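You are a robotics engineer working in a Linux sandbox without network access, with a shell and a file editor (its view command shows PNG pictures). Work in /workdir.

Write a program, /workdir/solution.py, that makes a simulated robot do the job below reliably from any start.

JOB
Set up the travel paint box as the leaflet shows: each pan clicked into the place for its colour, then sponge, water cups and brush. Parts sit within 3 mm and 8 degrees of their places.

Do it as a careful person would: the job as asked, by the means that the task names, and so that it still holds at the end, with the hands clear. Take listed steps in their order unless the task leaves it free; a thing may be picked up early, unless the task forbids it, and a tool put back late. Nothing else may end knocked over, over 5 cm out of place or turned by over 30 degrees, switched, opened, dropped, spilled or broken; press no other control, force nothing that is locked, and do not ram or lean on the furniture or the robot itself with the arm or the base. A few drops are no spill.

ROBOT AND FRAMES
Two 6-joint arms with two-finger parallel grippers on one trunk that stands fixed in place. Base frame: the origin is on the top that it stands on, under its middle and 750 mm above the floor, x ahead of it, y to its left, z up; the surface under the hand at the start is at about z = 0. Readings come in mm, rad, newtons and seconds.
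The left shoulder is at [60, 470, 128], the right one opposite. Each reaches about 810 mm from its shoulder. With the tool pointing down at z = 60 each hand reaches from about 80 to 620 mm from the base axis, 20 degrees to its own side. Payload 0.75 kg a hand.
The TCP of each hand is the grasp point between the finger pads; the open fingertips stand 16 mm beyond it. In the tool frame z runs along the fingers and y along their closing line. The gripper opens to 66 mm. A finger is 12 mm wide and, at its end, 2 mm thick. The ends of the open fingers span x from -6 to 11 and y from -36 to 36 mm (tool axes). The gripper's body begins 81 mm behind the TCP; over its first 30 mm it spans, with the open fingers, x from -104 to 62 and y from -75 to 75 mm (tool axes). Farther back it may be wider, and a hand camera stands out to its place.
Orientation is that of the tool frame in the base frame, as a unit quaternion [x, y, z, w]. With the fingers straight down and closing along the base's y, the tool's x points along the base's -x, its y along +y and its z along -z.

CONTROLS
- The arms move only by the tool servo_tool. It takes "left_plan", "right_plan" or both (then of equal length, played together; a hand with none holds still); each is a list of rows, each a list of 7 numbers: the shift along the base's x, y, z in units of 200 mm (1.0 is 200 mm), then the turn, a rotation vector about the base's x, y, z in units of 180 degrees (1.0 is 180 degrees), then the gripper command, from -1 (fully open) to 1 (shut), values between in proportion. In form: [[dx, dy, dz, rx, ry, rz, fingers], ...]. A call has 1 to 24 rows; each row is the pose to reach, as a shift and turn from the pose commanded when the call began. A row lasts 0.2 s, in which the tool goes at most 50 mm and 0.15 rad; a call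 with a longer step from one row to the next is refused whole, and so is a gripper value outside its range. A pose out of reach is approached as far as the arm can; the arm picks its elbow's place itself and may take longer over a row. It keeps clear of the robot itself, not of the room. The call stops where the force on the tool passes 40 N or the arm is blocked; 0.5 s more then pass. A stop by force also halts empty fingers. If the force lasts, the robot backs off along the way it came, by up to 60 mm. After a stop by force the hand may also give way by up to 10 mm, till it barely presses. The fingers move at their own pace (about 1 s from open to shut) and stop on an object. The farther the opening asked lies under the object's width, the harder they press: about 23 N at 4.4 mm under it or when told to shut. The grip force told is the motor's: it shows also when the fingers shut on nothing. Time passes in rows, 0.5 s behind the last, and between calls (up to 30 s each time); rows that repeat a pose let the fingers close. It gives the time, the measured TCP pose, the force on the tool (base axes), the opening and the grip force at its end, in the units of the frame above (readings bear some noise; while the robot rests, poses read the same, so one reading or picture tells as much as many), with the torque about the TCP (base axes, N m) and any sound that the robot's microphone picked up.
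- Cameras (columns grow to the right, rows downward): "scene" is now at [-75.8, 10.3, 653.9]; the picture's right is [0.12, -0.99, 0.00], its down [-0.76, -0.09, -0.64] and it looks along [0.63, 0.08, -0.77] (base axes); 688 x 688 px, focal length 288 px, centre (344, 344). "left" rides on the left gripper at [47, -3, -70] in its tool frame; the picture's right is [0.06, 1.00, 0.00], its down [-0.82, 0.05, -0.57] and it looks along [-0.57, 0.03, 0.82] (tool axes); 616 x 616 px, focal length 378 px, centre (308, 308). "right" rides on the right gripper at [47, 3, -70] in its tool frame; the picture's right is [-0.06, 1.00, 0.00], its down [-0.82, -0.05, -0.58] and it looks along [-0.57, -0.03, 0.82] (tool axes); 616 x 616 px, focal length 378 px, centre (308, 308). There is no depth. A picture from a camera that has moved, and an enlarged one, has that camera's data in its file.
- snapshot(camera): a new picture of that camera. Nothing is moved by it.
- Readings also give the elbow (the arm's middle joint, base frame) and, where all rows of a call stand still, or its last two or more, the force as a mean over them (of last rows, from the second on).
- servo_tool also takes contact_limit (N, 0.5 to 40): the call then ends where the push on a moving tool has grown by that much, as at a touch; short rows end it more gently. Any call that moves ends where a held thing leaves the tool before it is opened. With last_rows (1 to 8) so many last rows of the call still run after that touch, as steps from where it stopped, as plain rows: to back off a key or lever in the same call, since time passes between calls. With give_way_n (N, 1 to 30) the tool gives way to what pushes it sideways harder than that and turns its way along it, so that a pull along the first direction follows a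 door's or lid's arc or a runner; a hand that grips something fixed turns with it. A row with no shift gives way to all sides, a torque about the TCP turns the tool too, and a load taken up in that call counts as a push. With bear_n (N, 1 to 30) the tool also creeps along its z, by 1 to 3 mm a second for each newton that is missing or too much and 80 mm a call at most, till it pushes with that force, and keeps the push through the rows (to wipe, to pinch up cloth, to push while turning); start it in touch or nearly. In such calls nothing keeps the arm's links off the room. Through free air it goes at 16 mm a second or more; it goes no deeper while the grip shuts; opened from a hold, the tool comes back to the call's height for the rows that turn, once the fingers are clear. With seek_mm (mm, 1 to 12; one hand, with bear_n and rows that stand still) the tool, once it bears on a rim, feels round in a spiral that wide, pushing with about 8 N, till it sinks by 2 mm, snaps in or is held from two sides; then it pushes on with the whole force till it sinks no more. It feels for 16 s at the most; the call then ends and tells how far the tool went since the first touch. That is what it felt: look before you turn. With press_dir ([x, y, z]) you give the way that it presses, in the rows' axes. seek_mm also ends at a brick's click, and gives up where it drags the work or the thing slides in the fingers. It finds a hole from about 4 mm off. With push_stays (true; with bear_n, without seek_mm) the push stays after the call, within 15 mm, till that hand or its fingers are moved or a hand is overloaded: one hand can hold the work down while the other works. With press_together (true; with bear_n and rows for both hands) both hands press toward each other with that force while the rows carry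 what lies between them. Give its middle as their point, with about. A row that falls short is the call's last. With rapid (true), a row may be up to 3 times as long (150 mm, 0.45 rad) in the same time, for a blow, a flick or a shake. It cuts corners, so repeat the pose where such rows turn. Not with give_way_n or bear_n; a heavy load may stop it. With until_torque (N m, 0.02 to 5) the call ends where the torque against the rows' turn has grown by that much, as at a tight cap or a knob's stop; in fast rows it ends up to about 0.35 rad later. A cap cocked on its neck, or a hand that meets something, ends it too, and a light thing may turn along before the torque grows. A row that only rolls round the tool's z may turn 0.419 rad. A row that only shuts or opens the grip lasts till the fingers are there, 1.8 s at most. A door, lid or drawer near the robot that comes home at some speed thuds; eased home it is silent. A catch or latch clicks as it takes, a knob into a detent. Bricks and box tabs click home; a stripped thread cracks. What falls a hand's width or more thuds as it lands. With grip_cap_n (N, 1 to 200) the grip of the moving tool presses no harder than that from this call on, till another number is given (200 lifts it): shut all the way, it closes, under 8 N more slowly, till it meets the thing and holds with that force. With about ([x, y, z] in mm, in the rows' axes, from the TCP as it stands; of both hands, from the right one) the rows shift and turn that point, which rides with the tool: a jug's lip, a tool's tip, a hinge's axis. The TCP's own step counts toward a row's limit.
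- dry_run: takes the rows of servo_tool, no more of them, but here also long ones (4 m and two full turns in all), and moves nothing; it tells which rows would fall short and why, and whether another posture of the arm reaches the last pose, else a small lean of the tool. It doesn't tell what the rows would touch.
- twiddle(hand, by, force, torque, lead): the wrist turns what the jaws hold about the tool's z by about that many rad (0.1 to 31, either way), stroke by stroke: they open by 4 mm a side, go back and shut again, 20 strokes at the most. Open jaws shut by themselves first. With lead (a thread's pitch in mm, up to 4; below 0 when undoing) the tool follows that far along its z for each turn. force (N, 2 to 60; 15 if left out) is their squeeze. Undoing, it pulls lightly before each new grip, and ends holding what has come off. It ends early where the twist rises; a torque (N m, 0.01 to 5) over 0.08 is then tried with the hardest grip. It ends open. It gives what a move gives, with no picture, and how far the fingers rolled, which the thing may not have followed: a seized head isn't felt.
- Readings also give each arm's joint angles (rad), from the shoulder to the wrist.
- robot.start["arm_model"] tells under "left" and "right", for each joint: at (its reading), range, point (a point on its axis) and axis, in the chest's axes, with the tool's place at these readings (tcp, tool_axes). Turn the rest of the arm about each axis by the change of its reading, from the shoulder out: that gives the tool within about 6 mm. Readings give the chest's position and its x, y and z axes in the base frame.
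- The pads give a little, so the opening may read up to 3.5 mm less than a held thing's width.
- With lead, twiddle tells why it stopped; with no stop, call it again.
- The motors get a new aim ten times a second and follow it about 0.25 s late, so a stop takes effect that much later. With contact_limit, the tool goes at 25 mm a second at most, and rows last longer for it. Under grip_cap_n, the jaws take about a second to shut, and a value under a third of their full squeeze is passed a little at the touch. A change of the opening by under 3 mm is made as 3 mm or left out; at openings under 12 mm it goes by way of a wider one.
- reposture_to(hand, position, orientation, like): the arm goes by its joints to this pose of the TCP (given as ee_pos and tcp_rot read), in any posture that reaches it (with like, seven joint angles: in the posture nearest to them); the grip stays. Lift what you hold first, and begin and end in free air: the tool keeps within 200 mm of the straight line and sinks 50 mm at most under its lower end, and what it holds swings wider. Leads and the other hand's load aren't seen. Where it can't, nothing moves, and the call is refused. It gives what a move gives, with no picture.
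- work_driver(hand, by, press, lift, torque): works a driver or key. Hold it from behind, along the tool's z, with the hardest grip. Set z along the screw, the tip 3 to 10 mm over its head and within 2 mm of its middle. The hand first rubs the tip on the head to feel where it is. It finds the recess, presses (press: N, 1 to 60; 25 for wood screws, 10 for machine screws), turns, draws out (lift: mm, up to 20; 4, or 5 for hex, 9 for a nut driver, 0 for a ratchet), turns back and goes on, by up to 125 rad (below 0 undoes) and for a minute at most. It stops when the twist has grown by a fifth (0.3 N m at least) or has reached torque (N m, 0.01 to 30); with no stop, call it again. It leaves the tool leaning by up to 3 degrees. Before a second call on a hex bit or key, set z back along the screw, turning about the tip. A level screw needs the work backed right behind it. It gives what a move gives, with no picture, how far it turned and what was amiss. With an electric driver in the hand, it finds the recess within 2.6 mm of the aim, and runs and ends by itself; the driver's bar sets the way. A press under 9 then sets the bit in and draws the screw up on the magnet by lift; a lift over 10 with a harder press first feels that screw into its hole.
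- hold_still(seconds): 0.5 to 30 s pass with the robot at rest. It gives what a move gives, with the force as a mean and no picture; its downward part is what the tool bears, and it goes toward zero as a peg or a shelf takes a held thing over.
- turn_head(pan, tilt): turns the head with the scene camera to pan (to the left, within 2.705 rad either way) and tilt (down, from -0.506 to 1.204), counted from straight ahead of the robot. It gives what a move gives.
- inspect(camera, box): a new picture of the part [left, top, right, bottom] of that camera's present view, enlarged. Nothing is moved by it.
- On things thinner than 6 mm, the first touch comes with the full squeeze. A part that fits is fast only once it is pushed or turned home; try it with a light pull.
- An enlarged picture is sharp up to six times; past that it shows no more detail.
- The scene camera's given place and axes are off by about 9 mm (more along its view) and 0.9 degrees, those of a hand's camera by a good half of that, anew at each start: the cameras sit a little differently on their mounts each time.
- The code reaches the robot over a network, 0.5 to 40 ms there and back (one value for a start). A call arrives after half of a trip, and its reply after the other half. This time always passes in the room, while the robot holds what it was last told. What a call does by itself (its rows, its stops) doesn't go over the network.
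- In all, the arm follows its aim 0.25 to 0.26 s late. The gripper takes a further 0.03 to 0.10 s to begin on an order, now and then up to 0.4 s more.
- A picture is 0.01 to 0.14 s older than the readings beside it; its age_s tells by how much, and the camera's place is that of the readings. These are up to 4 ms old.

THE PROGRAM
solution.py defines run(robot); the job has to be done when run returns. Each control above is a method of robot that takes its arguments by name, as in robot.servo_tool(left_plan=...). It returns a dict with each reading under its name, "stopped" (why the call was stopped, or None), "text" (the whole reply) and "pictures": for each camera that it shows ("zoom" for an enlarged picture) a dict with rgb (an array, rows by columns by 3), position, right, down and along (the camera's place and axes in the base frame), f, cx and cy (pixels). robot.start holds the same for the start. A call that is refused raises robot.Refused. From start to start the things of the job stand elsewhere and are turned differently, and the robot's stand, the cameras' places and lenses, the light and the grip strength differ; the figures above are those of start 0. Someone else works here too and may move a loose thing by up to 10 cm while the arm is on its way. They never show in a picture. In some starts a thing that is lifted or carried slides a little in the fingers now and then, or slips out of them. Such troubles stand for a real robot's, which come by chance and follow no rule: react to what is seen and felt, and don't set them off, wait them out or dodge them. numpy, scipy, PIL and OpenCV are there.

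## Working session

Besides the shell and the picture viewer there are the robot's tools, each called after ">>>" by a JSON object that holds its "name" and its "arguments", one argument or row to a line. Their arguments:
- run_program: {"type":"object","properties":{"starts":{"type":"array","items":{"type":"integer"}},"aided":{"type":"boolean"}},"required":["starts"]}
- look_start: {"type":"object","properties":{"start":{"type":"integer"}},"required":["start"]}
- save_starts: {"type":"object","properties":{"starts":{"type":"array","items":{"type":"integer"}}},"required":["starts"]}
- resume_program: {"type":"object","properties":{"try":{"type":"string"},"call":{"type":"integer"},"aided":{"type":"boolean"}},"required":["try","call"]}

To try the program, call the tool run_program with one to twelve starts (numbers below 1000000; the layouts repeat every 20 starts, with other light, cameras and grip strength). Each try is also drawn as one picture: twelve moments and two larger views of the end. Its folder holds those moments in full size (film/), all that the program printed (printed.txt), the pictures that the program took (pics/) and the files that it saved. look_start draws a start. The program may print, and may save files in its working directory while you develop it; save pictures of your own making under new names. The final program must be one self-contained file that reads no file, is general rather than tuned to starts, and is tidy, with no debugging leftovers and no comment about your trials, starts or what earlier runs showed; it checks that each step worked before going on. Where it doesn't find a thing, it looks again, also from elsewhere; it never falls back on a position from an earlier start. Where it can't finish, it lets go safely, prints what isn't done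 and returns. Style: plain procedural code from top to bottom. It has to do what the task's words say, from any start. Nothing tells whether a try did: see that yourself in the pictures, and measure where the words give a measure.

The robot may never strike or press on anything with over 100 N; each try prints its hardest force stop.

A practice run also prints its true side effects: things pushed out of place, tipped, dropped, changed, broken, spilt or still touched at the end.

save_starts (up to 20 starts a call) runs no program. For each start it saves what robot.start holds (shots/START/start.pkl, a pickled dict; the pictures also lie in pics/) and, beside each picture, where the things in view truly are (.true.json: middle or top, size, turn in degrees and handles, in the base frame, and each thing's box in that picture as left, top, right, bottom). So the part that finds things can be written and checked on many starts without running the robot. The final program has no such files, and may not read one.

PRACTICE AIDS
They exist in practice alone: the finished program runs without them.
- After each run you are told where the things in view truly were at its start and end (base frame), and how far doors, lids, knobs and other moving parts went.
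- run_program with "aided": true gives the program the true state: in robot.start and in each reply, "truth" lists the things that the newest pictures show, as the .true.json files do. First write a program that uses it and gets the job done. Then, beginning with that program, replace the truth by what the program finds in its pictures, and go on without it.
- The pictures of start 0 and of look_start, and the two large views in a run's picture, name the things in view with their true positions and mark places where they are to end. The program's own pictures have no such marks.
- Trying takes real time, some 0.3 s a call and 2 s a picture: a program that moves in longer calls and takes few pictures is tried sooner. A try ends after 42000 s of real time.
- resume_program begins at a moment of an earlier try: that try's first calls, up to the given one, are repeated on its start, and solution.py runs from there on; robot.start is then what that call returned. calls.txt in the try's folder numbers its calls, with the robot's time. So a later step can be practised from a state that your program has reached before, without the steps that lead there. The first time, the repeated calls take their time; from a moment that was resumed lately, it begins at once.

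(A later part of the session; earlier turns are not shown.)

>>> {"name": "run_program", "arguments": {
  "starts": [207,200,205,218,211,203,201,208,214,219,227,220]
}}

```text
start 207: the program ran to its end; ended at 915 s after 461 calls; force stops 0; side effects: none; picture: runs/035_start207/film.png
truly, at the start (base frame, mm): firm sponge block middle [378.0, 299.0, 23.0], turned 173.0 degrees; small water cup middle [299.0, -88.0, 27.0], turned 137.0 degrees; small water cup middle [370.0, -141.0, 27.0], turned -178.0 degrees; short travel brush middle [466.0, -122.0, 28.0], turned -90.0 degrees; white full pan middle [203.0, -138.0, 19.0], turned 108.0 degrees; yellow full pan middle [246.0, 413.0, 6.0], turned 92.0 degrees; orange full pan middle [198.0, 94.0, 19.0], turned 34.0 degrees; red full pan middle [258.0, 266.0, 19.0], turned 43.0 degrees; pink full pan middle [174.0, 229.0, 10.0], turned -47.0 degrees; purple full pan middle [179.0, 159.0, 12.0], turned 91.0 degrees; blue full pan middle [434.0, 257.0, 19.0], turned -132.0 degrees; teal full pan middle [174.0, -11.0, 6.0], turned 6.0 degrees; green full pan middle [410.0, -240.0, 10.0], turned -149.0 degrees; brown full pan middle [454.0, 345.0, 19.0], turned -99.0 degrees; grey full pan middle [281.0, 374.0, 19.0], turned 118.0 degrees; black full pan middle [206.0, -65.0, 19.0], turned -145.0 degrees
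truly, at the end (base frame, mm): firm sponge block middle [291.0, 186.0, 25.0], turned -90.0 degrees; small water cup middle [264.0, -1.0, 30.0], turned 169.0 degrees; small water cup middle [318.0, 0.0, 30.0], turned -155.0 degrees; short travel brush middle [292.0, 95.0, 30.0], turned -90.0 degrees; white full pan middle [318.0, 153.0, 21.0], turned 90.0 degrees; yellow full pan middle [318.0, 130.0, 21.0], turned 90.0 degrees; orange full pan middle [318.0, 107.0, 21.0], turned 90.0 degrees; red full pan middle [318.0, 84.0, 21.0], turned 90.0 degrees; pink full pan middle [318.0, 62.0, 21.0], turned 90.0 degrees; purple full pan middle [318.0, 39.0, 21.0], turned -89.0 degrees; blue full pan middle [264.0, 153.0, 21.0], turned 90.0 degrees; teal full pan middle [264.0, 130.0, 21.0], turned -90.0 degrees; green full pan middle [264.0, 107.0, 21.0], turned 91.0 degrees; brown full pan middle [264.0, 84.0, 21.0], turned -90.0 degrees; grey full pan middle [264.0, 62.0, 21.0], turned 90.0 degrees; black full pan middle [264.0, 39.0, 21.0], turned -90.0 degrees
The paint box is set up.
calls 455 real 1169 cpu 126

start 200: the program ran to its end; ended at 1041 s after 506 calls; force stops 0; side effects: none; picture: runs/035_start200/film.png
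truly, at the start (base frame, mm): firm sponge block middle [478.0, 361.0, 23.0], turned -134.0 degrees; small water cup middle [397.0, -95.0, 27.0], turned -90.0 degrees; small water cup middle [196.0, -210.0, 27.0], turned 40.0 degrees; short travel brush middle [466.0, -122.0, 28.0], turned -90.0 degrees; white full pan middle [413.0, -153.0, 19.0], turned 179.0 degrees; yellow full pan middle [156.0, 171.0, 6.0], turned -30.0 degrees; orange full pan middle [365.0, -231.0, 13.0], turned 178.0 degrees; red full pan middle [197.0, 406.0, 15.0], turned -22.0 degrees; pink full pan middle [403.0, 359.0, 19.0], turned 30.0 degrees; purple full pan middle [368.0, -176.0, 19.0], turned 17.0 degrees; blue full pan middle [180.0, 72.0, 13.0], turned -122.0 degrees; teal full pan middle [273.0, -126.0, 19.0], turned -126.0 degrees; green full pan middle [199.0, 2.0, 19.0], turned 93.0 degrees; brown full pan middle [446.0, 279.0, 19.0], turned -13.0 degrees; grey full pan middle [355.0, 390.0, 19.0], turned 37.0 degrees; black full pan middle [249.0, -230.0, 13.0], turned 0.0 degrees
truly, at the end (base frame, mm): firm sponge block middle [290.0, 186.0, 25.0], turned -90.0 degrees; small water cup middle [317.0, -2.0, 30.0], turned -74.0 degrees; small water cup middle [263.0, -2.0, 30.0], turned -10.0 degrees; short travel brush middle [290.0, 94.0, 30.0], turned -90.0 degrees; white full pan middle [317.0, 152.0, 21.0], turned -90.0 degrees; yellow full pan middle [317.0, 129.0, 21.0], turned 90.0 degrees; orange full pan middle [317.0, 106.0, 21.0], turned 90.0 degrees; red full pan middle [317.0, 84.0, 21.0], turned -89.0 degrees; pink full pan middle [317.0, 61.0, 21.0], turned -90.0 degrees; purple full pan middle [317.0, 38.0, 21.0], turned 90.0 degrees; blue full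 pan middle [263.0, 152.0, 21.0], turned 90.0 degrees; teal full pan middle [263.0, 129.0, 21.0], turned 90.0 degrees; green full pan middle [263.0, 106.0, 21.0], turned 90.0 degrees; brown full pan middle [263.0, 84.0, 21.0], turned 90.0 degrees; grey full pan middle [263.0, 61.0, 21.0], turned -90.0 degrees; black full pan middle [263.0, 38.0, 21.0], turned 91.0 degrees
The paint box is set up.
calls 499 real 1322 cpu 155

start 205: the program ran to its end; ended at 869 s after 436 calls; force stops 0; side effects: none; picture: runs/035_start205/film.png
truly, at the start (base frame, mm): firm sponge block middle [452.0, 314.0, 23.0], turned -150.0 degrees; small water cup middle [404.0, -52.0, 27.0], turned -92.0 degrees; small water cup middle [353.0, -189.0, 27.0], turned 68.0 degrees; short travel brush middle [466.0, -122.0, 28.0], turned -90.0 degrees; white full pan middle [237.0, -88.0, 19.0], turned -44.0 degrees; yellow full pan middle [211.0, 289.0, 19.0], turned 79.0 degrees; orange full pan middle [420.0, -233.0, 6.0], turned -101.0 degrees; red full pan middle [341.0, 287.0, 19.0], turned 86.0 degrees; pink full pan middle [178.0, 105.0, 12.0], turned -90.0 degrees; purple full pan middle [383.0, -118.0, 19.0], turned -38.0 degrees; blue full pan middle [199.0, 159.0, 19.0], turned -112.0 degrees; teal full pan middle [521.0, -160.0, 19.0], turned 74.0 degrees; green full pan middle [285.0, -95.0, 19.0], turned -55.0 degrees; brown full pan middle [181.0, 385.0, 6.0], turned -179.0 degrees; grey full pan middle [177.0, 208.0, 12.0], turned 124.0 degrees; black full pan middle [292.0, -227.0, 15.0], turned -26.0 degrees
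truly, at the end (base frame, mm): firm sponge block middle [294.0, 186.0, 25.0], turned -90.0 degrees; small water cup middle [322.0, -1.0, 30.0], turned -78.0 degrees; small water cup middle [268.0, -1.0, 30.0], turned 91.0 degrees; short travel brush middle [295.0, 95.0, 30.0], turned -90.0 degrees; white full pan middle [321.0, 153.0, 21.0], turned 90.0 degrees; yellow full pan middle [321.0, 130.0, 21.0], turned 90.0 degrees; orange full pan middle [321.0, 107.0, 21.0], turned 91.0 degrees; red full pan middle [321.0, 85.0, 21.0], turned 90.0 degrees; pink full pan middle [321.0, 62.0, 21.0], turned 90.0 degrees; purple full pan middle [321.0, 39.0, 21.0], turned -90.0 degrees; blue full pan middle [267.0, 153.0, 21.0], turned -90.0 degrees; teal full pan middle [267.0, 130.0, 21.0], turned 90.0 degrees; green full pan middle [267.0, 107.0, 21.0], turned 90.0 degrees; brown full pan middle [267.0, 84.0, 21.0], turned 90.0 degrees; grey full pan middle [267.0, 62.0, 21.0], turned 90.0 degrees; black full pan middle [267.0, 39.0, 21.0], turned 89.0 degrees
The paint box is set up.
calls 431 real 1142 cpu 119

start 218: the program ran to its end; ended at 1061 s after 524 calls; force stops 0; side effects: none; picture: runs/035_start218/film.png
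truly, at the start (base frame, mm): firm sponge block middle [461.0, 330.0, 23.0], turned -66.0 degrees; small water cup middle [378.0, -70.0, 27.0], turned -169.0 degrees; small water cup middle [414.0, -209.0, 27.0], turned -79.0 degrees; short travel brush middle [466.0, -122.0, 28.0], turned -90.0 degrees; white full pan middle [169.0, -17.0, 10.0], turned 17.0 degrees; yellow full pan middle [222.0, 383.0, 19.0], turned 28.0 degrees; orange full pan middle [220.0, -104.0, 19.0], turned -83.0 degrees; red full pan middle [296.0, 318.0, 19.0], turned 39.0 degrees; pink full pan middle [425.0, 278.0, 19.0], turned 114.0 degrees; purple full pan middle [302.0, -65.0, 19.0], turned -165.0 degrees; blue full pan middle [304.0, 239.0, 19.0], turned 80.0 degrees; teal full pan middle [196.0, -60.0, 19.0], turned 61.0 degrees; green full pan middle [162.0, 72.0, 6.0], turned 5.0 degrees; brown full pan middle [185.0, 292.0, 15.0], turned 72.0 degrees; grey full pan middle [194.0, 190.0, 19.0], turned -90.0 degrees; black full pan middle [196.0, -235.0, 10.0], turned 74.0 degrees
truly, at the end (base frame, mm): firm sponge block middle [291.0, 185.0, 25.0], turned 90.0 degrees; small water cup middle [265.0, -2.0, 30.0], turned -130.0 degrees; small water cup middle [319.0, -2.0, 30.0], turned -51.0 degrees; short travel brush middle [292.0, 94.0, 30.0], turned -90.0 degrees; white full pan middle [319.0, 152.0, 21.0], turned -90.0 degrees; yellow full pan middle [319.0, 129.0, 21.0], turned 90.0 degrees; orange full pan middle [319.0, 106.0, 21.0], turned -90.0 degrees; red full pan middle [319.0, 83.0, 21.0], turned 90.0 degrees; pink full pan middle [319.0, 61.0, 21.0], turned 90.0 degrees; purple full pan middle [319.0, 38.0, 21.0], turned -90.0 degrees; blue full pan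 middle [265.0, 152.0, 21.0], turned 90.0 degrees; teal full pan middle [265.0, 129.0, 21.0], turned 90.0 degrees; green full pan middle [265.0, 106.0, 21.0], turned -90.0 degrees; brown full pan middle [265.0, 83.0, 21.0], turned 89.0 degrees; grey full pan middle [265.0, 61.0, 21.0], turned -90.0 degrees; black full pan middle [265.0, 38.0, 21.0], turned 90.0 degrees
The paint box is set up.
calls 516 real 1363 cpu 197

start 211: the program ran to its end; ended at 1073 s after 515 calls; force stops 0; side effects: none; picture: runs/035_start211/film.png
truly, at the start (base frame, mm): firm sponge block middle [465.0, 263.0, 23.0], turned -40.0 degrees; small water cup middle [353.0, -77.0, 27.0], turned 71.0 degrees; small water cup middle [419.0, -146.0, 27.0], turned -14.0 degrees; short travel brush middle [466.0, -122.0, 28.0], turned -90.0 degrees; white full pan middle [503.0, -167.0, 19.0], turned -70.0 degrees; yellow full pan middle [208.0, 295.0, 19.0], turned -133.0 degrees; orange full pan middle [207.0, -203.0, 19.0], turned -103.0 degrees; red full pan middle [266.0, 372.0, 19.0], turned 2.0 degrees; pink full pan middle [170.0, 374.0, 10.0], turned 32.0 degrees; purple full pan middle [194.0, -90.0, 19.0], turned -81.0 degrees; blue full pan middle [461.0, 345.0, 19.0], turned 5.0 degrees; teal full pan middle [275.0, -137.0, 19.0], turned 85.0 degrees; green full pan middle [318.0, -202.0, 19.0], turned 178.0 degrees; brown full pan middle [410.0, 412.0, 6.0], turned 80.0 degrees; grey full pan middle [417.0, 330.0, 19.0], turned -178.0 degrees; black full pan middle [433.0, -232.0, 12.0], turned 0.0 degrees
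truly, at the end (base frame, mm): firm sponge block middle [291.0, 186.0, 25.0], turned 90.0 degrees; small water cup middle [264.0, -1.0, 30.0], turned 145.0 degrees; small water cup middle [318.0, -2.0, 30.0], turned -4.0 degrees; short travel brush middle [291.0, 94.0, 30.0], turned -90.0 degrees; white full pan middle [319.0, 153.0, 21.0], turned 90.0 degrees; yellow full pan middle [319.0, 130.0, 21.0], turned -90.0 degrees; orange full pan middle [319.0, 107.0, 21.0], turned 90.0 degrees; red full pan middle [319.0, 84.0, 21.0], turned 90.0 degrees; pink full pan middle [318.0, 61.0, 21.0], turned 90.0 degrees; purple full pan middle [318.0, 39.0, 21.0], turned 90.0 degrees; blue full pan middle [265.0, 153.0, 21.0], turned 90.0 degrees; teal full pan middle [265.0, 130.0, 21.0], turned -89.0 degrees; green full pan middle [265.0, 107.0, 21.0], turned 90.0 degrees; brown full pan middle [265.0, 84.0, 21.0], turned -90.0 degrees; grey full pan middle [264.0, 62.0, 21.0], turned 90.0 degrees; black full pan middle [264.0, 39.0, 21.0], turned 89.0 degrees
The paint box is set up.
calls 505 real 1327 cpu 169

start 203: the program ran to its end; ended at 1140 s after 552 calls; force stops 0; side effects: none; picture: runs/035_start203/film.png
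truly, at the start (base frame, mm): firm sponge block middle [427.0, 371.0, 23.0], turned -112.0 degrees; small water cup middle [393.0, -164.0, 27.0], turned -127.0 degrees; small water cup middle [157.0, -140.0, 17.0], turned 88.0 degrees; short travel brush middle [466.0, -122.0, 28.0], turned -90.0 degrees; white full pan middle [548.0, -150.0, 19.0], turned -114.0 degrees; yellow full pan middle [229.0, 279.0, 19.0], turned -90.0 degrees; orange full pan middle [268.0, -184.0, 19.0], turned -153.0 degrees; red full pan middle [340.0, 413.0, 6.0], turned 79.0 degrees; pink full pan middle [327.0, 294.0, 19.0], turned -125.0 degrees; purple full pan middle [171.0, 21.0, 10.0], turned 76.0 degrees; blue full pan middle [468.0, 230.0, 19.0], turned 175.0 degrees; teal full pan middle [208.0, -30.0, 19.0], turned 5.0 degrees; green full pan middle [204.0, -87.0, 19.0], turned -118.0 degrees; brown full pan middle [375.0, 268.0, 19.0], turned -6.0 degrees; grey full pan middle [208.0, 406.0, 16.0], turned 23.0 degrees; black full pan middle [305.0, -85.0, 19.0], turned -141.0 degrees
truly, at the end (base frame, mm): firm sponge block middle [294.0, 185.0, 25.0], turned -91.0 degrees; small water cup middle [318.0, -3.0, 30.0], turned -99.0 degrees; small water cup middle [264.0, -2.0, 30.0], turned -142.0 degrees; short travel brush middle [292.0, 93.0, 30.0], turned -91.0 degrees; white full pan middle [320.0, 152.0, 21.0], turned -91.0 degrees; yellow full pan middle [320.0, 129.0, 21.0], turned -91.0 degrees; orange full pan middle [320.0, 106.0, 21.0], turned 88.0 degrees; red full pan middle [319.0, 83.0, 21.0], turned -92.0 degrees; pink full pan middle [319.0, 60.0, 21.0], turned 89.0 degrees; purple full pan middle [319.0, 38.0, 21.0], turned 89.0 degrees; blue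 full pan middle [266.0, 152.0, 21.0], turned -91.0 degrees; teal full pan middle [266.0, 129.0, 21.0], turned -91.0 degrees; green full pan middle [266.0, 107.0, 21.0], turned 89.0 degrees; brown full pan middle [265.0, 84.0, 21.0], turned 89.0 degrees; grey full pan middle [265.0, 61.0, 21.0], turned -92.0 degrees; black full pan middle [265.0, 38.0, 21.0], turned -91.0 degrees
The paint box is set up.
calls 534 real 1397 cpu 192

start 201: the program ran to its end; ended at 997 s after 509 calls; force stops 0; side effects: none; picture: runs/035_start201/film.png
truly, at the start (base frame, mm): firm sponge block middle [180.0, 165.0, 19.0], turned 136.0 degrees; small water cup middle [175.0, -149.0, 20.0], turned 74.0 degrees; small water cup middle [261.0, -45.0, 27.0], turned 55.0 degrees; short travel brush middle [466.0, -72.0, 28.0], turned -90.0 degrees; white full pan middle [207.0, -18.0, 19.0], turned 122.0 degrees; yellow full pan middle [416.0, 430.0, 19.0], turned 104.0 degrees; orange full pan middle [420.0, -74.0, 19.0], turned 79.0 degrees; red full pan middle [370.0, 462.0, 6.0], turned 96.0 degrees; pink full pan middle [165.0, 367.0, 10.0], turned -33.0 degrees; purple full pan middle [277.0, -108.0, 19.0], turned -83.0 degrees; blue full pan middle [281.0, 304.0, 19.0], turned 22.0 degrees; teal full pan middle [233.0, -167.0, 19.0], turned 26.0 degrees; green full pan middle [393.0, -30.0, 19.0], turned -102.0 degrees; brown full pan middle [467.0, 411.0, 19.0], turned -21.0 degrees; grey full pan middle [287.0, 464.0, 12.0], turned -1.0 degrees; black full pan middle [207.0, -77.0, 19.0], turned 162.0 degrees
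truly, at the end (base frame, mm): firm sponge block middle [292.0, 227.0, 25.0], turned -89.0 degrees; small water cup middle [267.0, 41.0, 30.0], turned -7.0 degrees; small water cup middle [321.0, 41.0, 30.0], turned 85.0 degrees; short travel brush middle [293.0, 136.0, 30.0], turned -90.0 degrees; white full pan middle [319.0, 194.0, 21.0], turned 91.0 degrees; yellow full pan middle [319.0, 172.0, 21.0], turned 91.0 degrees; orange full pan middle [320.0, 149.0, 21.0], turned 90.0 degrees; red full pan middle [320.0, 126.0, 21.0], turned -89.0 degrees; pink full pan middle [320.0, 103.0, 21.0], turned 91.0 degrees; purple full pan middle [320.0, 80.0, 21.0], turned -90.0 degrees; blue full pan middle [265.0, 194.0, 21.0], turned -89.0 degrees; teal full pan middle [265.0, 171.0, 21.0], turned -90.0 degrees; green full pan middle [266.0, 148.0, 21.0], turned 90.0 degrees; brown full pan middle [266.0, 125.0, 21.0], turned -90.0 degrees; grey full pan middle [266.0, 103.0, 21.0], turned 90.0 degrees; black full pan middle [266.0, 80.0, 21.0], turned 90.0 degrees
The paint box is set up.
calls 497 real 1275 cpu 143

start 208: the program ran to its end; ended at 1056 s after 504 calls; force stops 0; side effects: none; picture: runs/035_start208/film.png
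truly, at the start (base frame, mm): firm sponge block middle [169.0, 204.0, 8.0], turned -167.0 degrees; small water cup middle [406.0, -255.0, 27.0], turned -61.0 degrees; small water cup middle [535.0, -299.0, 27.0], turned -126.0 degrees; short travel brush middle [467.0, -222.0, 28.0], turned -90.0 degrees; white full pan middle [268.0, -197.0, 19.0], turned -123.0 degrees; yellow full pan middle [387.0, 154.0, 19.0], turned 161.0 degrees; orange full pan middle [379.0, -328.0, 14.0], turned -180.0 degrees; red full pan middle [307.0, 259.0, 19.0], turned -165.0 degrees; pink full pan middle [181.0, 315.0, 6.0], turned 148.0 degrees; purple full pan middle [330.0, -209.0, 19.0], turned 15.0 degrees; blue full pan middle [389.0, 296.0, 19.0], turned -174.0 degrees; teal full pan middle [183.0, -330.0, 6.0], turned -135.0 degrees; green full pan middle [200.0, -245.0, 19.0], turned -36.0 degrees; brown full pan middle [479.0, 227.0, 19.0], turned 18.0 degrees; grey full pan middle [466.0, 278.0, 19.0], turned 152.0 degrees; black full pan middle [206.0, -173.0, 19.0], turned -105.0 degrees
truly, at the end (base frame, mm): firm sponge block middle [293.0, 86.0, 25.0], turned -89.0 degrees; small water cup middle [321.0, -102.0, 30.0], turned -35.0 degrees; small water cup middle [266.0, -102.0, 30.0], turned -36.0 degrees; short travel brush middle [294.0, -6.0, 30.0], turned -90.0 degrees; white full pan middle [320.0, 53.0, 21.0], turned 90.0 degrees; yellow full pan middle [320.0, 30.0, 21.0], turned 90.0 degrees; orange full pan middle [320.0, 7.0, 21.0], turned -90.0 degrees; red full pan middle [320.0, -16.0, 21.0], turned -89.0 degrees; pink full pan middle [320.0, -39.0, 21.0], turned -90.0 degrees; purple full pan middle [320.0, -61.0, 21.0], turned -90.0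 degrees; blue full pan middle [266.0, 52.0, 21.0], turned 90.0 degrees; teal full pan middle [266.0, 30.0, 21.0], turned 90.0 degrees; green full pan middle [266.0, 7.0, 21.0], turned -90.0 degrees; brown full pan middle [266.0, -16.0, 21.0], turned -91.0 degrees; grey full pan middle [266.0, -39.0, 21.0], turned 90.0 degrees; black full pan middle [266.0, -62.0, 21.0], turned -89.0 degrees
The paint box is set up.
calls 498 real 1308 cpu 173

start 214: the program ran to its end; ended at 969 s after 472 calls; force stops 0; side effects: none; picture: runs/035_start214/film.png
truly, at the start (base frame, mm): firm sponge block middle [174.0, 301.0, 8.0], turned 156.0 degrees; small water cup middle [408.0, -171.0, 27.0], turned -23.0 degrees; small water cup middle [260.0, -304.0, 27.0], turned -25.0 degrees; short travel brush middle [466.0, -222.0, 28.0], turned -90.0 degrees; white full pan middle [234.0, -166.0, 19.0], turned -27.0 degrees; yellow full pan middle [335.0, 240.0, 19.0], turned -174.0 degrees; orange full pan middle [526.0, -250.0, 19.0], turned -36.0 degrees; red full pan middle [423.0, 243.0, 19.0], turned 57.0 degrees; pink full pan middle [323.0, 152.0, 19.0], turned -119.0 degrees; purple full pan middle [281.0, -177.0, 19.0], turned 35.0 degrees; blue full pan middle [170.0, 77.0, 6.0], turned -64.0 degrees; teal full pan middle [181.0, -177.0, 13.0], turned 110.0 degrees; green full pan middle [205.0, -257.0, 19.0], turned -5.0 degrees; brown full pan middle [377.0, 295.0, 19.0], turned 85.0 degrees; grey full pan middle [199.0, 224.0, 19.0], turned -27.0 degrees; black full pan middle [419.0, -314.0, 19.0], turned 117.0 degrees
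truly, at the end (base frame, mm): firm sponge block middle [291.0, 86.0, 25.0], turned 90.0 degrees; small water cup middle [264.0, -101.0, 30.0], turned -10.0 degrees; small water cup middle [318.0, -102.0, 30.0], turned 3.0 degrees; short travel brush middle [291.0, -6.0, 30.0], turned -90.0 degrees; white full pan middle [318.0, 53.0, 21.0], turned -90.0 degrees; yellow full pan middle [318.0, 30.0, 21.0], turned 91.0 degrees; orange full pan middle [318.0, 7.0, 21.0], turned 90.0 degrees; red full pan middle [318.0, -16.0, 21.0], turned -90.0 degrees; pink full pan middle [318.0, -38.0, 21.0], turned 90.0 degrees; purple full pan middle [318.0, -61.0, 21.0], turned -90.0 degrees; blue full pan middle [264.0, 53.0, 21.0], turned -90.0 degrees; teal full pan middle [264.0, 30.0, 21.0], turned -90.0 degrees; green full pan middle [264.0, 7.0, 21.0], turned 90.0 degrees; brown full pan middle [264.0, -16.0, 21.0], turned 90.0 degrees; grey full pan middle [264.0, -38.0, 21.0], turned -90.0 degrees; black full pan middle [264.0, -61.0, 21.0], turned 90.0 degrees
The paint box is set up.
calls 467 real 1203 cpu 127

start 219: the program ran to its end; ended at 1228 s after 600 calls; force stops 0; side effects: none; picture: runs/035_start219/film.png
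truly, at the start (base frame, mm): firm sponge block middle [243.0, 423.0, 8.0], turned 145.0 degrees; small water cup middle [157.0, -90.0, 17.0], turned -87.0 degrees; small water cup middle [264.0, -111.0, 27.0], turned 170.0 degrees; short travel brush middle [466.0, -122.0, 28.0], turned -90.0 degrees; white full pan middle [210.0, -169.0, 19.0], turned -164.0 degrees; yellow full pan middle [180.0, 244.0, 13.0], turned 136.0 degrees; orange full pan middle [326.0, -73.0, 19.0], turned 134.0 degrees; red full pan middle [408.0, 333.0, 19.0], turned -116.0 degrees; pink full pan middle [330.0, 304.0, 19.0], turned 68.0 degrees; purple full pan middle [176.0, 1.0, 6.0], turned -90.0 degrees; blue full pan middle [183.0, 123.0, 13.0], turned 90.0 degrees; teal full pan middle [358.0, -245.0, 10.0], turned 113.0 degrees; green full pan middle [296.0, -235.0, 12.0], turned -8.0 degrees; brown full pan middle [177.0, 338.0, 10.0], turned -176.0 degrees; grey full pan middle [490.0, 335.0, 19.0], turned 74.0 degrees; black full pan middle [226.0, -240.0, 10.0], turned -87.0 degrees
truly, at the end (base frame, mm): firm sponge block middle [292.0, 187.0, 25.0], turned 90.0 degrees; small water cup middle [265.0, 0.0, 30.0], turned -19.0 degrees; small water cup middle [320.0, 0.0, 30.0], turned 164.0 degrees; short travel brush middle [292.0, 96.0, 30.0], turned -90.0 degrees; white full pan middle [319.0, 154.0, 21.0], turned -90.0 degrees; yellow full pan middle [319.0, 131.0, 21.0], turned 90.0 degrees; orange full pan middle [319.0, 108.0, 21.0], turned -89.0 degrees; red full pan middle [319.0, 85.0, 21.0], turned -90.0 degrees; pink full pan middle [319.0, 62.0, 21.0], turned 89.0 degrees; purple full pan middle [319.0, 40.0, 21.0], turned -90.0 degrees; blue full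 pan middle [265.0, 154.0, 21.0], turned -90.0 degrees; teal full pan middle [265.0, 131.0, 21.0], turned -91.0 degrees; green full pan middle [265.0, 108.0, 21.0], turned -90.0 degrees; brown full pan middle [265.0, 85.0, 21.0], turned 89.0 degrees; grey full pan middle [265.0, 63.0, 21.0], turned -90.0 degrees; black full pan middle [265.0, 40.0, 21.0], turned 90.0 degrees
The paint box is set up.
calls 590 real 1478 cpu 182

start 227: the program ran to its end; ended at 877 s after 454 calls; force stops 0; side effects: none; picture: runs/035_start227/film.png
truly, at the start (base frame, mm): firm sponge block middle [378.0, 299.0, 23.0], turned 173.0 degrees; small water cup middle [299.0, -88.0, 27.0], turned 137.0 degrees; small water cup middle [370.0, -141.0, 27.0], turned -178.0 degrees; short travel brush middle [466.0, -122.0, 28.0], turned -90.0 degrees; white full pan middle [203.0, -138.0, 19.0], turned 108.0 degrees; yellow full pan middle [246.0, 413.0, 6.0], turned 92.0 degrees; orange full pan middle [198.0, 94.0, 19.0], turned 34.0 degrees; red full pan middle [258.0, 266.0, 19.0], turned 43.0 degrees; pink full pan middle [174.0, 229.0, 10.0], turned -47.0 degrees; purple full pan middle [179.0, 159.0, 12.0], turned 91.0 degrees; blue full pan middle [434.0, 257.0, 19.0], turned -132.0 degrees; teal full pan middle [174.0, -11.0, 6.0], turned 6.0 degrees; green full pan middle [410.0, -240.0, 10.0], turned -149.0 degrees; brown full pan middle [454.0, 345.0, 19.0], turned -100.0 degrees; grey full pan middle [281.0, 374.0, 19.0], turned 118.0 degrees; black full pan middle [206.0, -65.0, 19.0], turned -146.0 degrees
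truly, at the end (base frame, mm): firm sponge block middle [291.0, 185.0, 25.0], turned 90.0 degrees; small water cup middle [265.0, -3.0, 30.0], turned 159.0 degrees; small water cup middle [319.0, -3.0, 30.0], turned -154.0 degrees; short travel brush middle [292.0, 92.0, 30.0], turned -90.0 degrees; white full pan middle [319.0, 152.0, 21.0], turned 90.0 degrees; yellow full pan middle [319.0, 129.0, 21.0], turned 90.0 degrees; orange full pan middle [319.0, 106.0, 21.0], turned 91.0 degrees; red full pan middle [319.0, 83.0, 21.0], turned 90.0 degrees; pink full pan middle [319.0, 60.0, 21.0], turned 90.0 degrees; purple full pan middle [319.0, 38.0, 21.0], turned -91.0 degrees; blue full pan middle [265.0, 152.0, 21.0], turned 90.0 degrees; teal full pan middle [265.0, 129.0, 21.0], turned -90.0 degrees; green full pan middle [265.0, 106.0, 21.0], turned 90.0 degrees; brown full pan middle [265.0, 83.0, 21.0], turned -90.0 degrees; grey full pan middle [265.0, 60.0, 21.0], turned 90.0 degrees; black full pan middle [265.0, 38.0, 21.0], turned -90.0 degrees
The paint box is set up.
calls 448 real 1167 cpu 128

start 220: the program ran to its end; ended at 1044 s after 499 calls; force stops 0; side effects: none; picture: runs/035_start220/film.png
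truly, at the start (base frame, mm): firm sponge block middle [478.0, 361.0, 23.0], turned -134.0 degrees; small water cup middle [397.0, -95.0, 27.0], turned -90.0 degrees; small water cup middle [196.0, -210.0, 27.0], turned 40.0 degrees; short travel brush middle [466.0, -122.0, 28.0], turned -90.0 degrees; white full pan middle [413.0, -153.0, 19.0], turned 179.0 degrees; yellow full pan middle [156.0, 171.0, 6.0], turned -30.0 degrees; orange full pan middle [365.0, -231.0, 13.0], turned 178.0 degrees; red full pan middle [197.0, 406.0, 15.0], turned -22.0 degrees; pink full pan middle [403.0, 359.0, 19.0], turned 30.0 degrees; purple full pan middle [368.0, -176.0, 19.0], turned 17.0 degrees; blue full pan middle [180.0, 72.0, 13.0], turned -122.0 degrees; teal full pan middle [273.0, -126.0, 19.0], turned -126.0 degrees; green full pan middle [199.0, 2.0, 19.0], turned 93.0 degrees; brown full pan middle [446.0, 279.0, 19.0], turned -13.0 degrees; grey full pan middle [355.0, 390.0, 19.0], turned 37.0 degrees; black full pan middle [249.0, -230.0, 13.0], turned 0.0 degrees
truly, at the end (base frame, mm): firm sponge block middle [292.0, 184.0, 25.0], turned -90.0 degrees; small water cup middle [266.0, -3.0, 30.0], turned -83.0 degrees; small water cup middle [320.0, -2.0, 30.0], turned 63.0 degrees; short travel brush middle [293.0, 93.0, 30.0], turned -89.0 degrees; white full pan middle [319.0, 152.0, 21.0], turned -90.0 degrees; yellow full pan middle [319.0, 129.0, 21.0], turned 91.0 degrees; orange full pan middle [320.0, 107.0, 21.0], turned 90.0 degrees; red full pan middle [320.0, 84.0, 21.0], turned 90.0 degrees; pink full pan middle [320.0, 61.0, 21.0], turned -90.0 degrees; purple full pan middle [320.0, 38.0, 21.0], turned 91.0 degrees; blue full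 pan middle [265.0, 152.0, 21.0], turned 90.0 degrees; teal full pan middle [265.0, 129.0, 21.0], turned 90.0 degrees; green full pan middle [266.0, 106.0, 21.0], turned 91.0 degrees; brown full pan middle [266.0, 83.0, 21.0], turned 90.0 degrees; grey full pan middle [266.0, 61.0, 21.0], turned -90.0 degrees; black full pan middle [266.0, 38.0, 21.0], turned 90.0 degrees
The paint box is set up.
calls 492 real 1297 cpu 153
```

```bash
cd /workdir && python summ.py 035 && grep -h "DRAG\|plan_drag" runs/035_*/trace.txt | head; echo; for d in runs/035_*; do echo $d $(grep "== INSTALL" $d/trace.txt | awk '{print $3 ($4=="True"||$5=="True"||$6=="True"?"":"!")}' | tr '\n' ' '); done
```

```text
===== runs/035_start200 The paint box is set up. | calls 499 real 1322 cpu 155
   yellow True picks=3 lowers=4 denied=1 pics ['42']
   orange True picks=2 lowers=3 pics ['58']
   white True picks=2 lowers=3 pics ['66']
   front cup True picks=1 pickfail=1 lowers=2 notthere=1 search=1 pics ['117']
===== runs/035_start201 The paint box is set up. | calls 497 real 1275 cpu 143
   yellow True picks=1 lowers=4 pics ['42']
   pink True picks=3 lowers=4 pics ['49']
   orange True picks=2 lowers=3 pics ['60']
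   white True picks=1 lowers=5 pics ['68']
   grey True picks=2 pickfail=2 lowers=3 denied=3 pics ['91']
===== runs/035_start203 The paint box is set up. | calls 534 real 1397 cpu 192
   purple True picks=3 lowers=4 pics ['30']
   white True picks=2 lowers=3 pics ['61']
   grey True picks=4 lowers=4 search=1 stop=2 denied=6 lowfail=1 pics ['84']
   front cup True picks=2 lowers=3 pics ['130']
===== runs/035_start205 The paint box is set up. | calls 431 real 1142 cpu 119
   brown True picks=2 lowers=3 pics ['68']
===== runs/035_start207 The paint box is set up. | calls 455 real 1169 cpu 126
   pink True picks=2 lowers=5 pics ['45']
   green True picks=2 lowers=4 pics ['85']
   == CHECK clicks 12 loose 1 unseated=1 pics ['117']
   == CHECK clicks 12 loose 0 unseated=1 pics ['123']
===== runs/035_start208 The paint box is set up. | calls 498 real 1308 cpu 173
   red True picks=1 pickfail=1 lowers=2 notthere=1 search=1 pics ['37']
   yellow True picks=1 lowers=4 pics ['51']
   orange True picks=2 lowers=3 pics ['63']
   sponge True picks=3 lowers=5 unseated=3 pics ['108']
   == CHECK clicks 12 loose 1 unseated=1 pics ['132']
===== runs/035_start211 The paint box is set up. | calls 505 real 1327 cpu 169
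   pink True picks=3 lowers=4 pics ['45']
   white True picks=2 lowers=5 pics ['61']
   black True picks=1 pickfail=1 lowers=2 notthere=1 search=1 pics ['71']
   brush True picks=2 lowers=4 unseated=3 pics ['127']
===== runs/035_start214 The paint box is set up. | calls 467 real 1203 cpu 127
   orange True picks=2 lowers=4 pics ['53']
   sponge True picks=2 lowers=3 pics ['100']
===== runs/035_start218 The paint box is set up. | calls 516 real 1363 cpu 197
   white True picks=2 lowers=3 pics ['57']
   black True picks=3 lowers=4 notthere=1 search=1 pics ['65']
   green True picks=4 lowers=5 pics ['99']
   brush True picks=2 lowers=4 unseated=3 pics ['135']
===== runs/035_start219 The paint box is set up. | calls 590 real 1478 cpu 182
   white True picks=2 lowers=3 pics ['58']
   black True picks=2 lowers=3 pics ['66']
   brown True picks=3 lowers=4 pics ['74']
   teal True picks=2 lowers=3 pics ['85']
   green True picks=2 pickfail=1 lowers=3 pics ['98']
   blue True picks=2 lowers=6 pics ['107']
   sponge True picks=3 lowers=4 pics ['119']
   front cup True picks=2 lowers=3 noticed=1 pics ['136']
   brush True picks=1 pickfail=1 lowers=2 notthere=1 search=1 pics ['144']
===== runs/035_start220 The paint box is set up. | calls 492 real 1297 cpu 153
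   red True picks=2 lowers=3 pics ['37']
   yellow True picks=3 lowers=4 denied=1 pics ['45']
   orange True picks=2 lowers=3 pics ['61']
   white True picks=2 lowers=4 pics ['69']
===== runs/035_start227 The paint box is set up. | calls 448 real 1167 cpu 128
   pink True picks=2 lowers=3 pics ['47']
   green True picks=2 lowers=3 pics ['85']
   blue True picks=1 lowers=4 pics ['93']
   sponge True picks=1 pickfail=1 lowers=2 notthere=1 search=1 pics ['101']
  plan_drag grey ('left', array([194.6, 455.2,  23. ]), 'tilt 34', array([35.,  0.,  0.])) cpu 0
  DRAG grey True
  plan_drag grey ('left', array([224.9, 453. ,  25.7]), 'tilt 20', array([35.,  0.,  0.])) cpu 0
  DRAG grey True

runs/035_start200 purple red yellow pink orange white black brown teal grey green blue sponge back front brush
runs/035_start201 purple red yellow pink orange white black brown teal grey green blue sponge back front brush
runs/035_start203 purple red yellow pink orange white black brown teal grey green blue sponge back front brush
runs/035_start205 purple red yellow pink orange white black brown teal grey green blue sponge back front brush
runs/035_start207 purple red yellow pink orange white black brown teal grey green blue sponge back front brush
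runs/035_start208 purple red yellow pink orange white black brown teal grey green blue sponge back front brush
runs/035_start211 purple red yellow pink orange white black brown teal grey green blue sponge back front brush
runs/035_start214 purple red yellow pink orange white black brown teal grey green blue sponge back front brush
runs/035_start218 purple red yellow pink orange white black brown teal grey green blue sponge back front brush
runs/035_start219 purple red yellow pink orange white black brown teal grey green blue sponge back front brush
runs/035_start220 purple red yellow pink orange white black brown teal grey green blue sponge back front brush
runs/035_start227 purple red yellow pink orange white black brown teal grey green blue sponge back front brush
```

```bash
cd /workdir && awk '/INSTALL teal/,/INSTALL grey/' runs/035_start203/trace.txt | cut -c1-200
```

```text
== INSTALL teal True cpu 1 real 960
 plan grey  cpu 6 call 309 t=674
        travel left True [-0.5  0.3 -0.3  0.3  0.1 -0.1]
    look pic 84 grey moved [ 0.5 -1.7 -3.1  6.9 -4.9  3.8] at [205.8 407.6  12.3] tilt 34 share 0.84 len 158 col 0.07
        gap 32 -> 32.6 0.1
        move True [ 0.1 -1.3  0.3 -0.1  0.  -0.2] F [1.  0.5 2. ] z 30
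        gap 0 -> 18.5 15.9
        move True [-0.1 -1.7  0.7 -0.  -0.4  0.1] F [ 0.2 -1.1 -3.3] z 54
  PICK grey left w19 o32 tilt 13>40 [345.4 341.8  19. ] gap 18.5
      !! call 316 t=695 stopped stopped in row 5 (left hand): the held thing left the tool; the commanded pose is now the measured one heard None
        travel left False [-129.2   58.8   72.2  -25.2  -20.8  -50. ]
  LOWER refused grey
        travel left True [ 0.2  1.3  0.4  0.2  0.  -0. ]
      box [-0.1  0.5 -0.2  0.1 -0.   0.2] share 0.78 len 2630
identify pic 92 missing [] cpu 25
  clutter 10 [('grey', [182.0, 455.0, 6.0], 179), ('green', [204.0, -87.0, 19.0], 1), ('blue', [468.0, 234.0, 19.0], 0), ('sponge', [426.0, 376.0, 23.0], 1), ('back cup', [395.0, -163.0, 27.0], 0), ('
 plan grey  cpu 5 call 327 t=701
  plan_drag grey ('left', array([194.6, 455.2,  23. ]), 'tilt 34', array([35.,  0.,  0.])) cpu 0
        travel left True [-1.3  1.9 -0.8  0.2 -0.3  0.2]
    look pic 93 grey moved [ 1.1 -2.3  0.4 -0.6 -0.1  0. ] at [183.4 452.9   6.4] tilt 180 share 0.97 len 91 col 0.30
        gap 3 -> 8.8 0.2
        move True [-2.8  0.4  3.8 -0.2  0.9 -0. ] F [-8.7 -0.5 19.8] z 22
        move True [ 1.3  0.6  0.6  0.2 -0.3 -0.2] F [ 1.5  0.2 -3.3] z 58
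        gap 45 -> 45.4 0.0
    look pic 94 grey moved [-2.7  0.  -0.3  0.2  0.8  0. ] at [215.6 453.    6.1] tilt 179 share 0.96 len 93 col 0.30
  DRAG grey True
 plan grey  cpu 6 call 335 t=749
        not allowed [218.3 469.1  18.3] [-1.1 -7.6  6.4]
        not allowed [218.4 470.   17.4] [-1.3 -8.6  5. ]
        not allowed [217.8 465.5  21.9] [ 0.9  6.4 -7.7]
        not allowed [213.1 435.9  17.4] [1.4 8.5 5. ]
        not allowed [217.9 465.8  23.4] [ 1.1  7.6 -6.4]
        not allowed [213.8 440.1  23.4] [-1.3 -7.6 -6.4]
  plan_drag grey ('left', array([224.9, 453. ,  25.7]), 'tilt 20', array([35.,  0.,  0.])) cpu 0
        travel left True [ 1.4 -0.1  0.6  0.1 -0.5  0.1]
    look pic 95 grey moved [-0.5 -0.2  0.2 -0.1 -0.7  0. ] at [215.1 452.8   6.2] tilt 180 share 0.96 len 93 col 0.30
        gap 3 -> 3.1 0.1
        move True [-1.6  0.3  2.8 -0.3 -0.   0.2] F [-8.2 -1.1 16.3] z 24
        move True [ 0.1 -0.1  0.5 -0.2 -0.2  0.2] F [ 1.1 -0.3 -2.5] z 61
        gap 45 -> 44.6 0.0
    look pic 96 grey moved [-0.3  0.4  0.1  0.1  0.   0.3] at [249.8 453.2   6.4] tilt 180 share 0.96 len 93 col 0.30
  DRAG grey True
 plan grey  cpu 6 call 343 t=775
        travel left True [-0.8  0.4 -0.3  0.2 -0.   0.1]
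    look pic 97 grey moved [-0.3 -0.8 -0.7 -0.   0.  -0.1] at [249.5 452.5   5.7] tilt 180 share 0.67 len 94 col 0.30
        gap 43 -> 44.6 0.1
        move True [ 0.5  0.9  0.2  0.2 -0.2  0.3] F [-0.1  0.4  3.5] z 18
        gap 0 -> 29.2 16.0
        move True [ 1.   0.9 -0.4  0.3 -0.4 -0.4] F [ 0.7  1.4 -2.8] z 43
  PICK grey left w30 o43 tilt 40>50 [254.1 277.9  22.5] gap 29.2
        travel left True [-0.   0.5 -0.1  0.2 -0.3  0. ]
    held pic 98 [-0.8  0.  -1.7  0.2 -1.4 -0.1] share 0.89 len 68 gap 29.2
      stop at -1.5
        move True [ 1.4  0.   0.5 -0.  -0.  -0.1] F [0.8 1.2 4. ] z 34
        gap 36 -> 36.2 0.0
        move True [ 1.3  0.1 -0.   0.2 -0.2  0.1] F [-0.3  0.2 -2.9] z 69
      LETGO dz 0.0 F 4.0 gap 29.2 ff 16.2 | dz 0.1 F -1.1 gap 29.2 ff 16.0 | dz 0.2 F -0.4 gap 36.2 ff 0.0
    look pic 99 grey moved [ -0.1   0.1  -0.2 127.4 127.1   1. ] at [255.4 278.1  21.3] tilt 91 share 0.77 len 156 col 0.09
 plan grey  cpu 6 call 358 t=815
        travel left True [-0.7 -0.6 -0.6 -0.1  0.1  0.3]
    look pic 100 grey moved [ -0.9  -1.5   0.1 127.4 127.2   1.3] at [254.5 276.6  21.5] tilt 90 share 0.82 len 243 col 0.17
        gap 43 -> 43.0 0.1
        move True [ 0.   0.1 -0.9 -0.1  0.2 -0.2] F [0.  0.  1.1] z 35
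        gap 0 -> 29.2 16.3
        move True [-1.   0.2 -0.5 -0.2  0.3 -0.1] F [ 0.1  0.3 -3.5] z 60
  PICK grey left w30 o43 tilt 50>40 [344.4 342.5  19. ] gap 29.2
        travel left True [ 1.   1.1 -0.4  0.1  0.2  0. ]
    held pic 101 [-0.4  0.   0.7  0.2  1.5 -0.1] share 0.94 len 153 gap 29.2
      stop at -1.5
        move True [ 0.1  0.8  0.4 -0.1  0.2 -0.2] F [ 2.6 -0.1  5.2] z 29
        gap 36 -> 36.2 0.1
        move True [-0.2  0.5 -0.1  0.1  0.4 -0.1] F [ 0.5  0.  -2.6] z 64
      LETGO dz 0.0 F 5.2 gap 29.2 ff 16.4 | dz 0.1 F -0.2 gap 29.2 ff 16.4 | dz 0.2 F -0.7 gap 36.2 ff 0.1
    look pic 102 grey moved [-0.1  0.1 -0.2  0.3  2.5 -0. ] at [344.4 343.3  17.8] tilt 3 share 0.88 len 182 col 0.07
 plan grey  cpu 0 call 373 t=853
        travel left True [-0.3  0.2 -0.2 -0.1  0.2 -0.1]
    look pic 103 grey moved [ -0.1  -0.    0.3   5.2  -0.2 179.9] at [344.3 343.3  18.1] tilt 1 share 0.90 len 241 col 0.01
        gap 43 -> 43.0 0.0
        move True [ 0.3  0.4 -0.2 -0.   0.3 -0. ] F [-0.1 -0.2  1.7] z 35
        gap 0 -> 29.2 16.0
        move True [-0.9 -0.2  0.3 -0.1  0.3 -0.3] F [-0.2  0.1 -2.9] z 60
  PICK grey left w30 o43 tilt 1>0 final gap 29.2
        travel left True [-0.3  1.5 -1.5 -0.2  0.   0. ]
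    held pic 104 [-0.8 -0.  -1.5  0.3 -0.2  0. ] share 0.83 len 209 gap 29.2
      box [ 0.3  0.4  0.7 -0.6  0.2 -0.3] share 0.78 len 1146
        move True [-0.8  0.8  0.1  0.2 -0.1  0.1] F [ 1.  -0.5  1.3] z 47
    held pic 105 [-0.8 -0.  -1.6  0.2 -0.1 -0. ] share 0.92 len 209 gap 29.2
      box [-0.1 -0.1  0.9 -0.5  0.5  0. ] share 0.76 len 969
      stop at -0.5
        move True [ 0.3  0.3  1.3 -0.  -0.2 -0.1] F [ 0.5 -0.7  8.8] z 37
        gap 36 -> 36.2 0.0
        move True [-0.4  1.4 -1.3  0.1  0.2 -0. ] F [ 0.  -0.4 -1.7] z 73
      LETGO dz 0.0 F 8.8 gap 29.2 ff 16.4 | dz 0.1 F 5.0 gap 29.2 ff 16.4 | dz -0.1 F -0.3 gap 36.2 ff 0.0
      box [ 0.3  0.1  0.8 -0.5  0.2  0.1] share 0.77 len 1334
      seated? grey True [ 0.3  0.1  0.8  0.9 -0.  -0.5] share 0.89 len 212 col 0.13
    look pic 106 grey SEATED
        travel left True [-0.3 -0.1 -0.7  0.3 -0.1  0. ]
      box [-0.2  0.   0.9 -0.5  0.3 -0.1] share 0.77 len 1099
      seated? grey True [ 0.4 -0.   0.4  1.  -0.9 -0.2] share 0.91 len 172 col 0.08
    look pic 107 grey SEATED
        move True [-0.1  0.3  1.2  0.2 -0.1 -0. ] F [ 1.  -1.   9.3] z 44
        push 14 True F [-0.1 -0.1 19.2] [-0.1  0.3 -0.3 -0.3  0.  -0.2]
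      !! call 393 t=887 stopped None heard snap
        push 22 True F [ 2.4 -6.3 28.9] [-0.2  0.4 -1.2 -0.5  0.  -0.2]
        move True [ 0.4  0.6 -0.3 -0.   0.   0.1] F [-0.4  0.5 -2.4] z 69
  CLICK grey True
== INSTALL grey True cpu 67 real 1181
```

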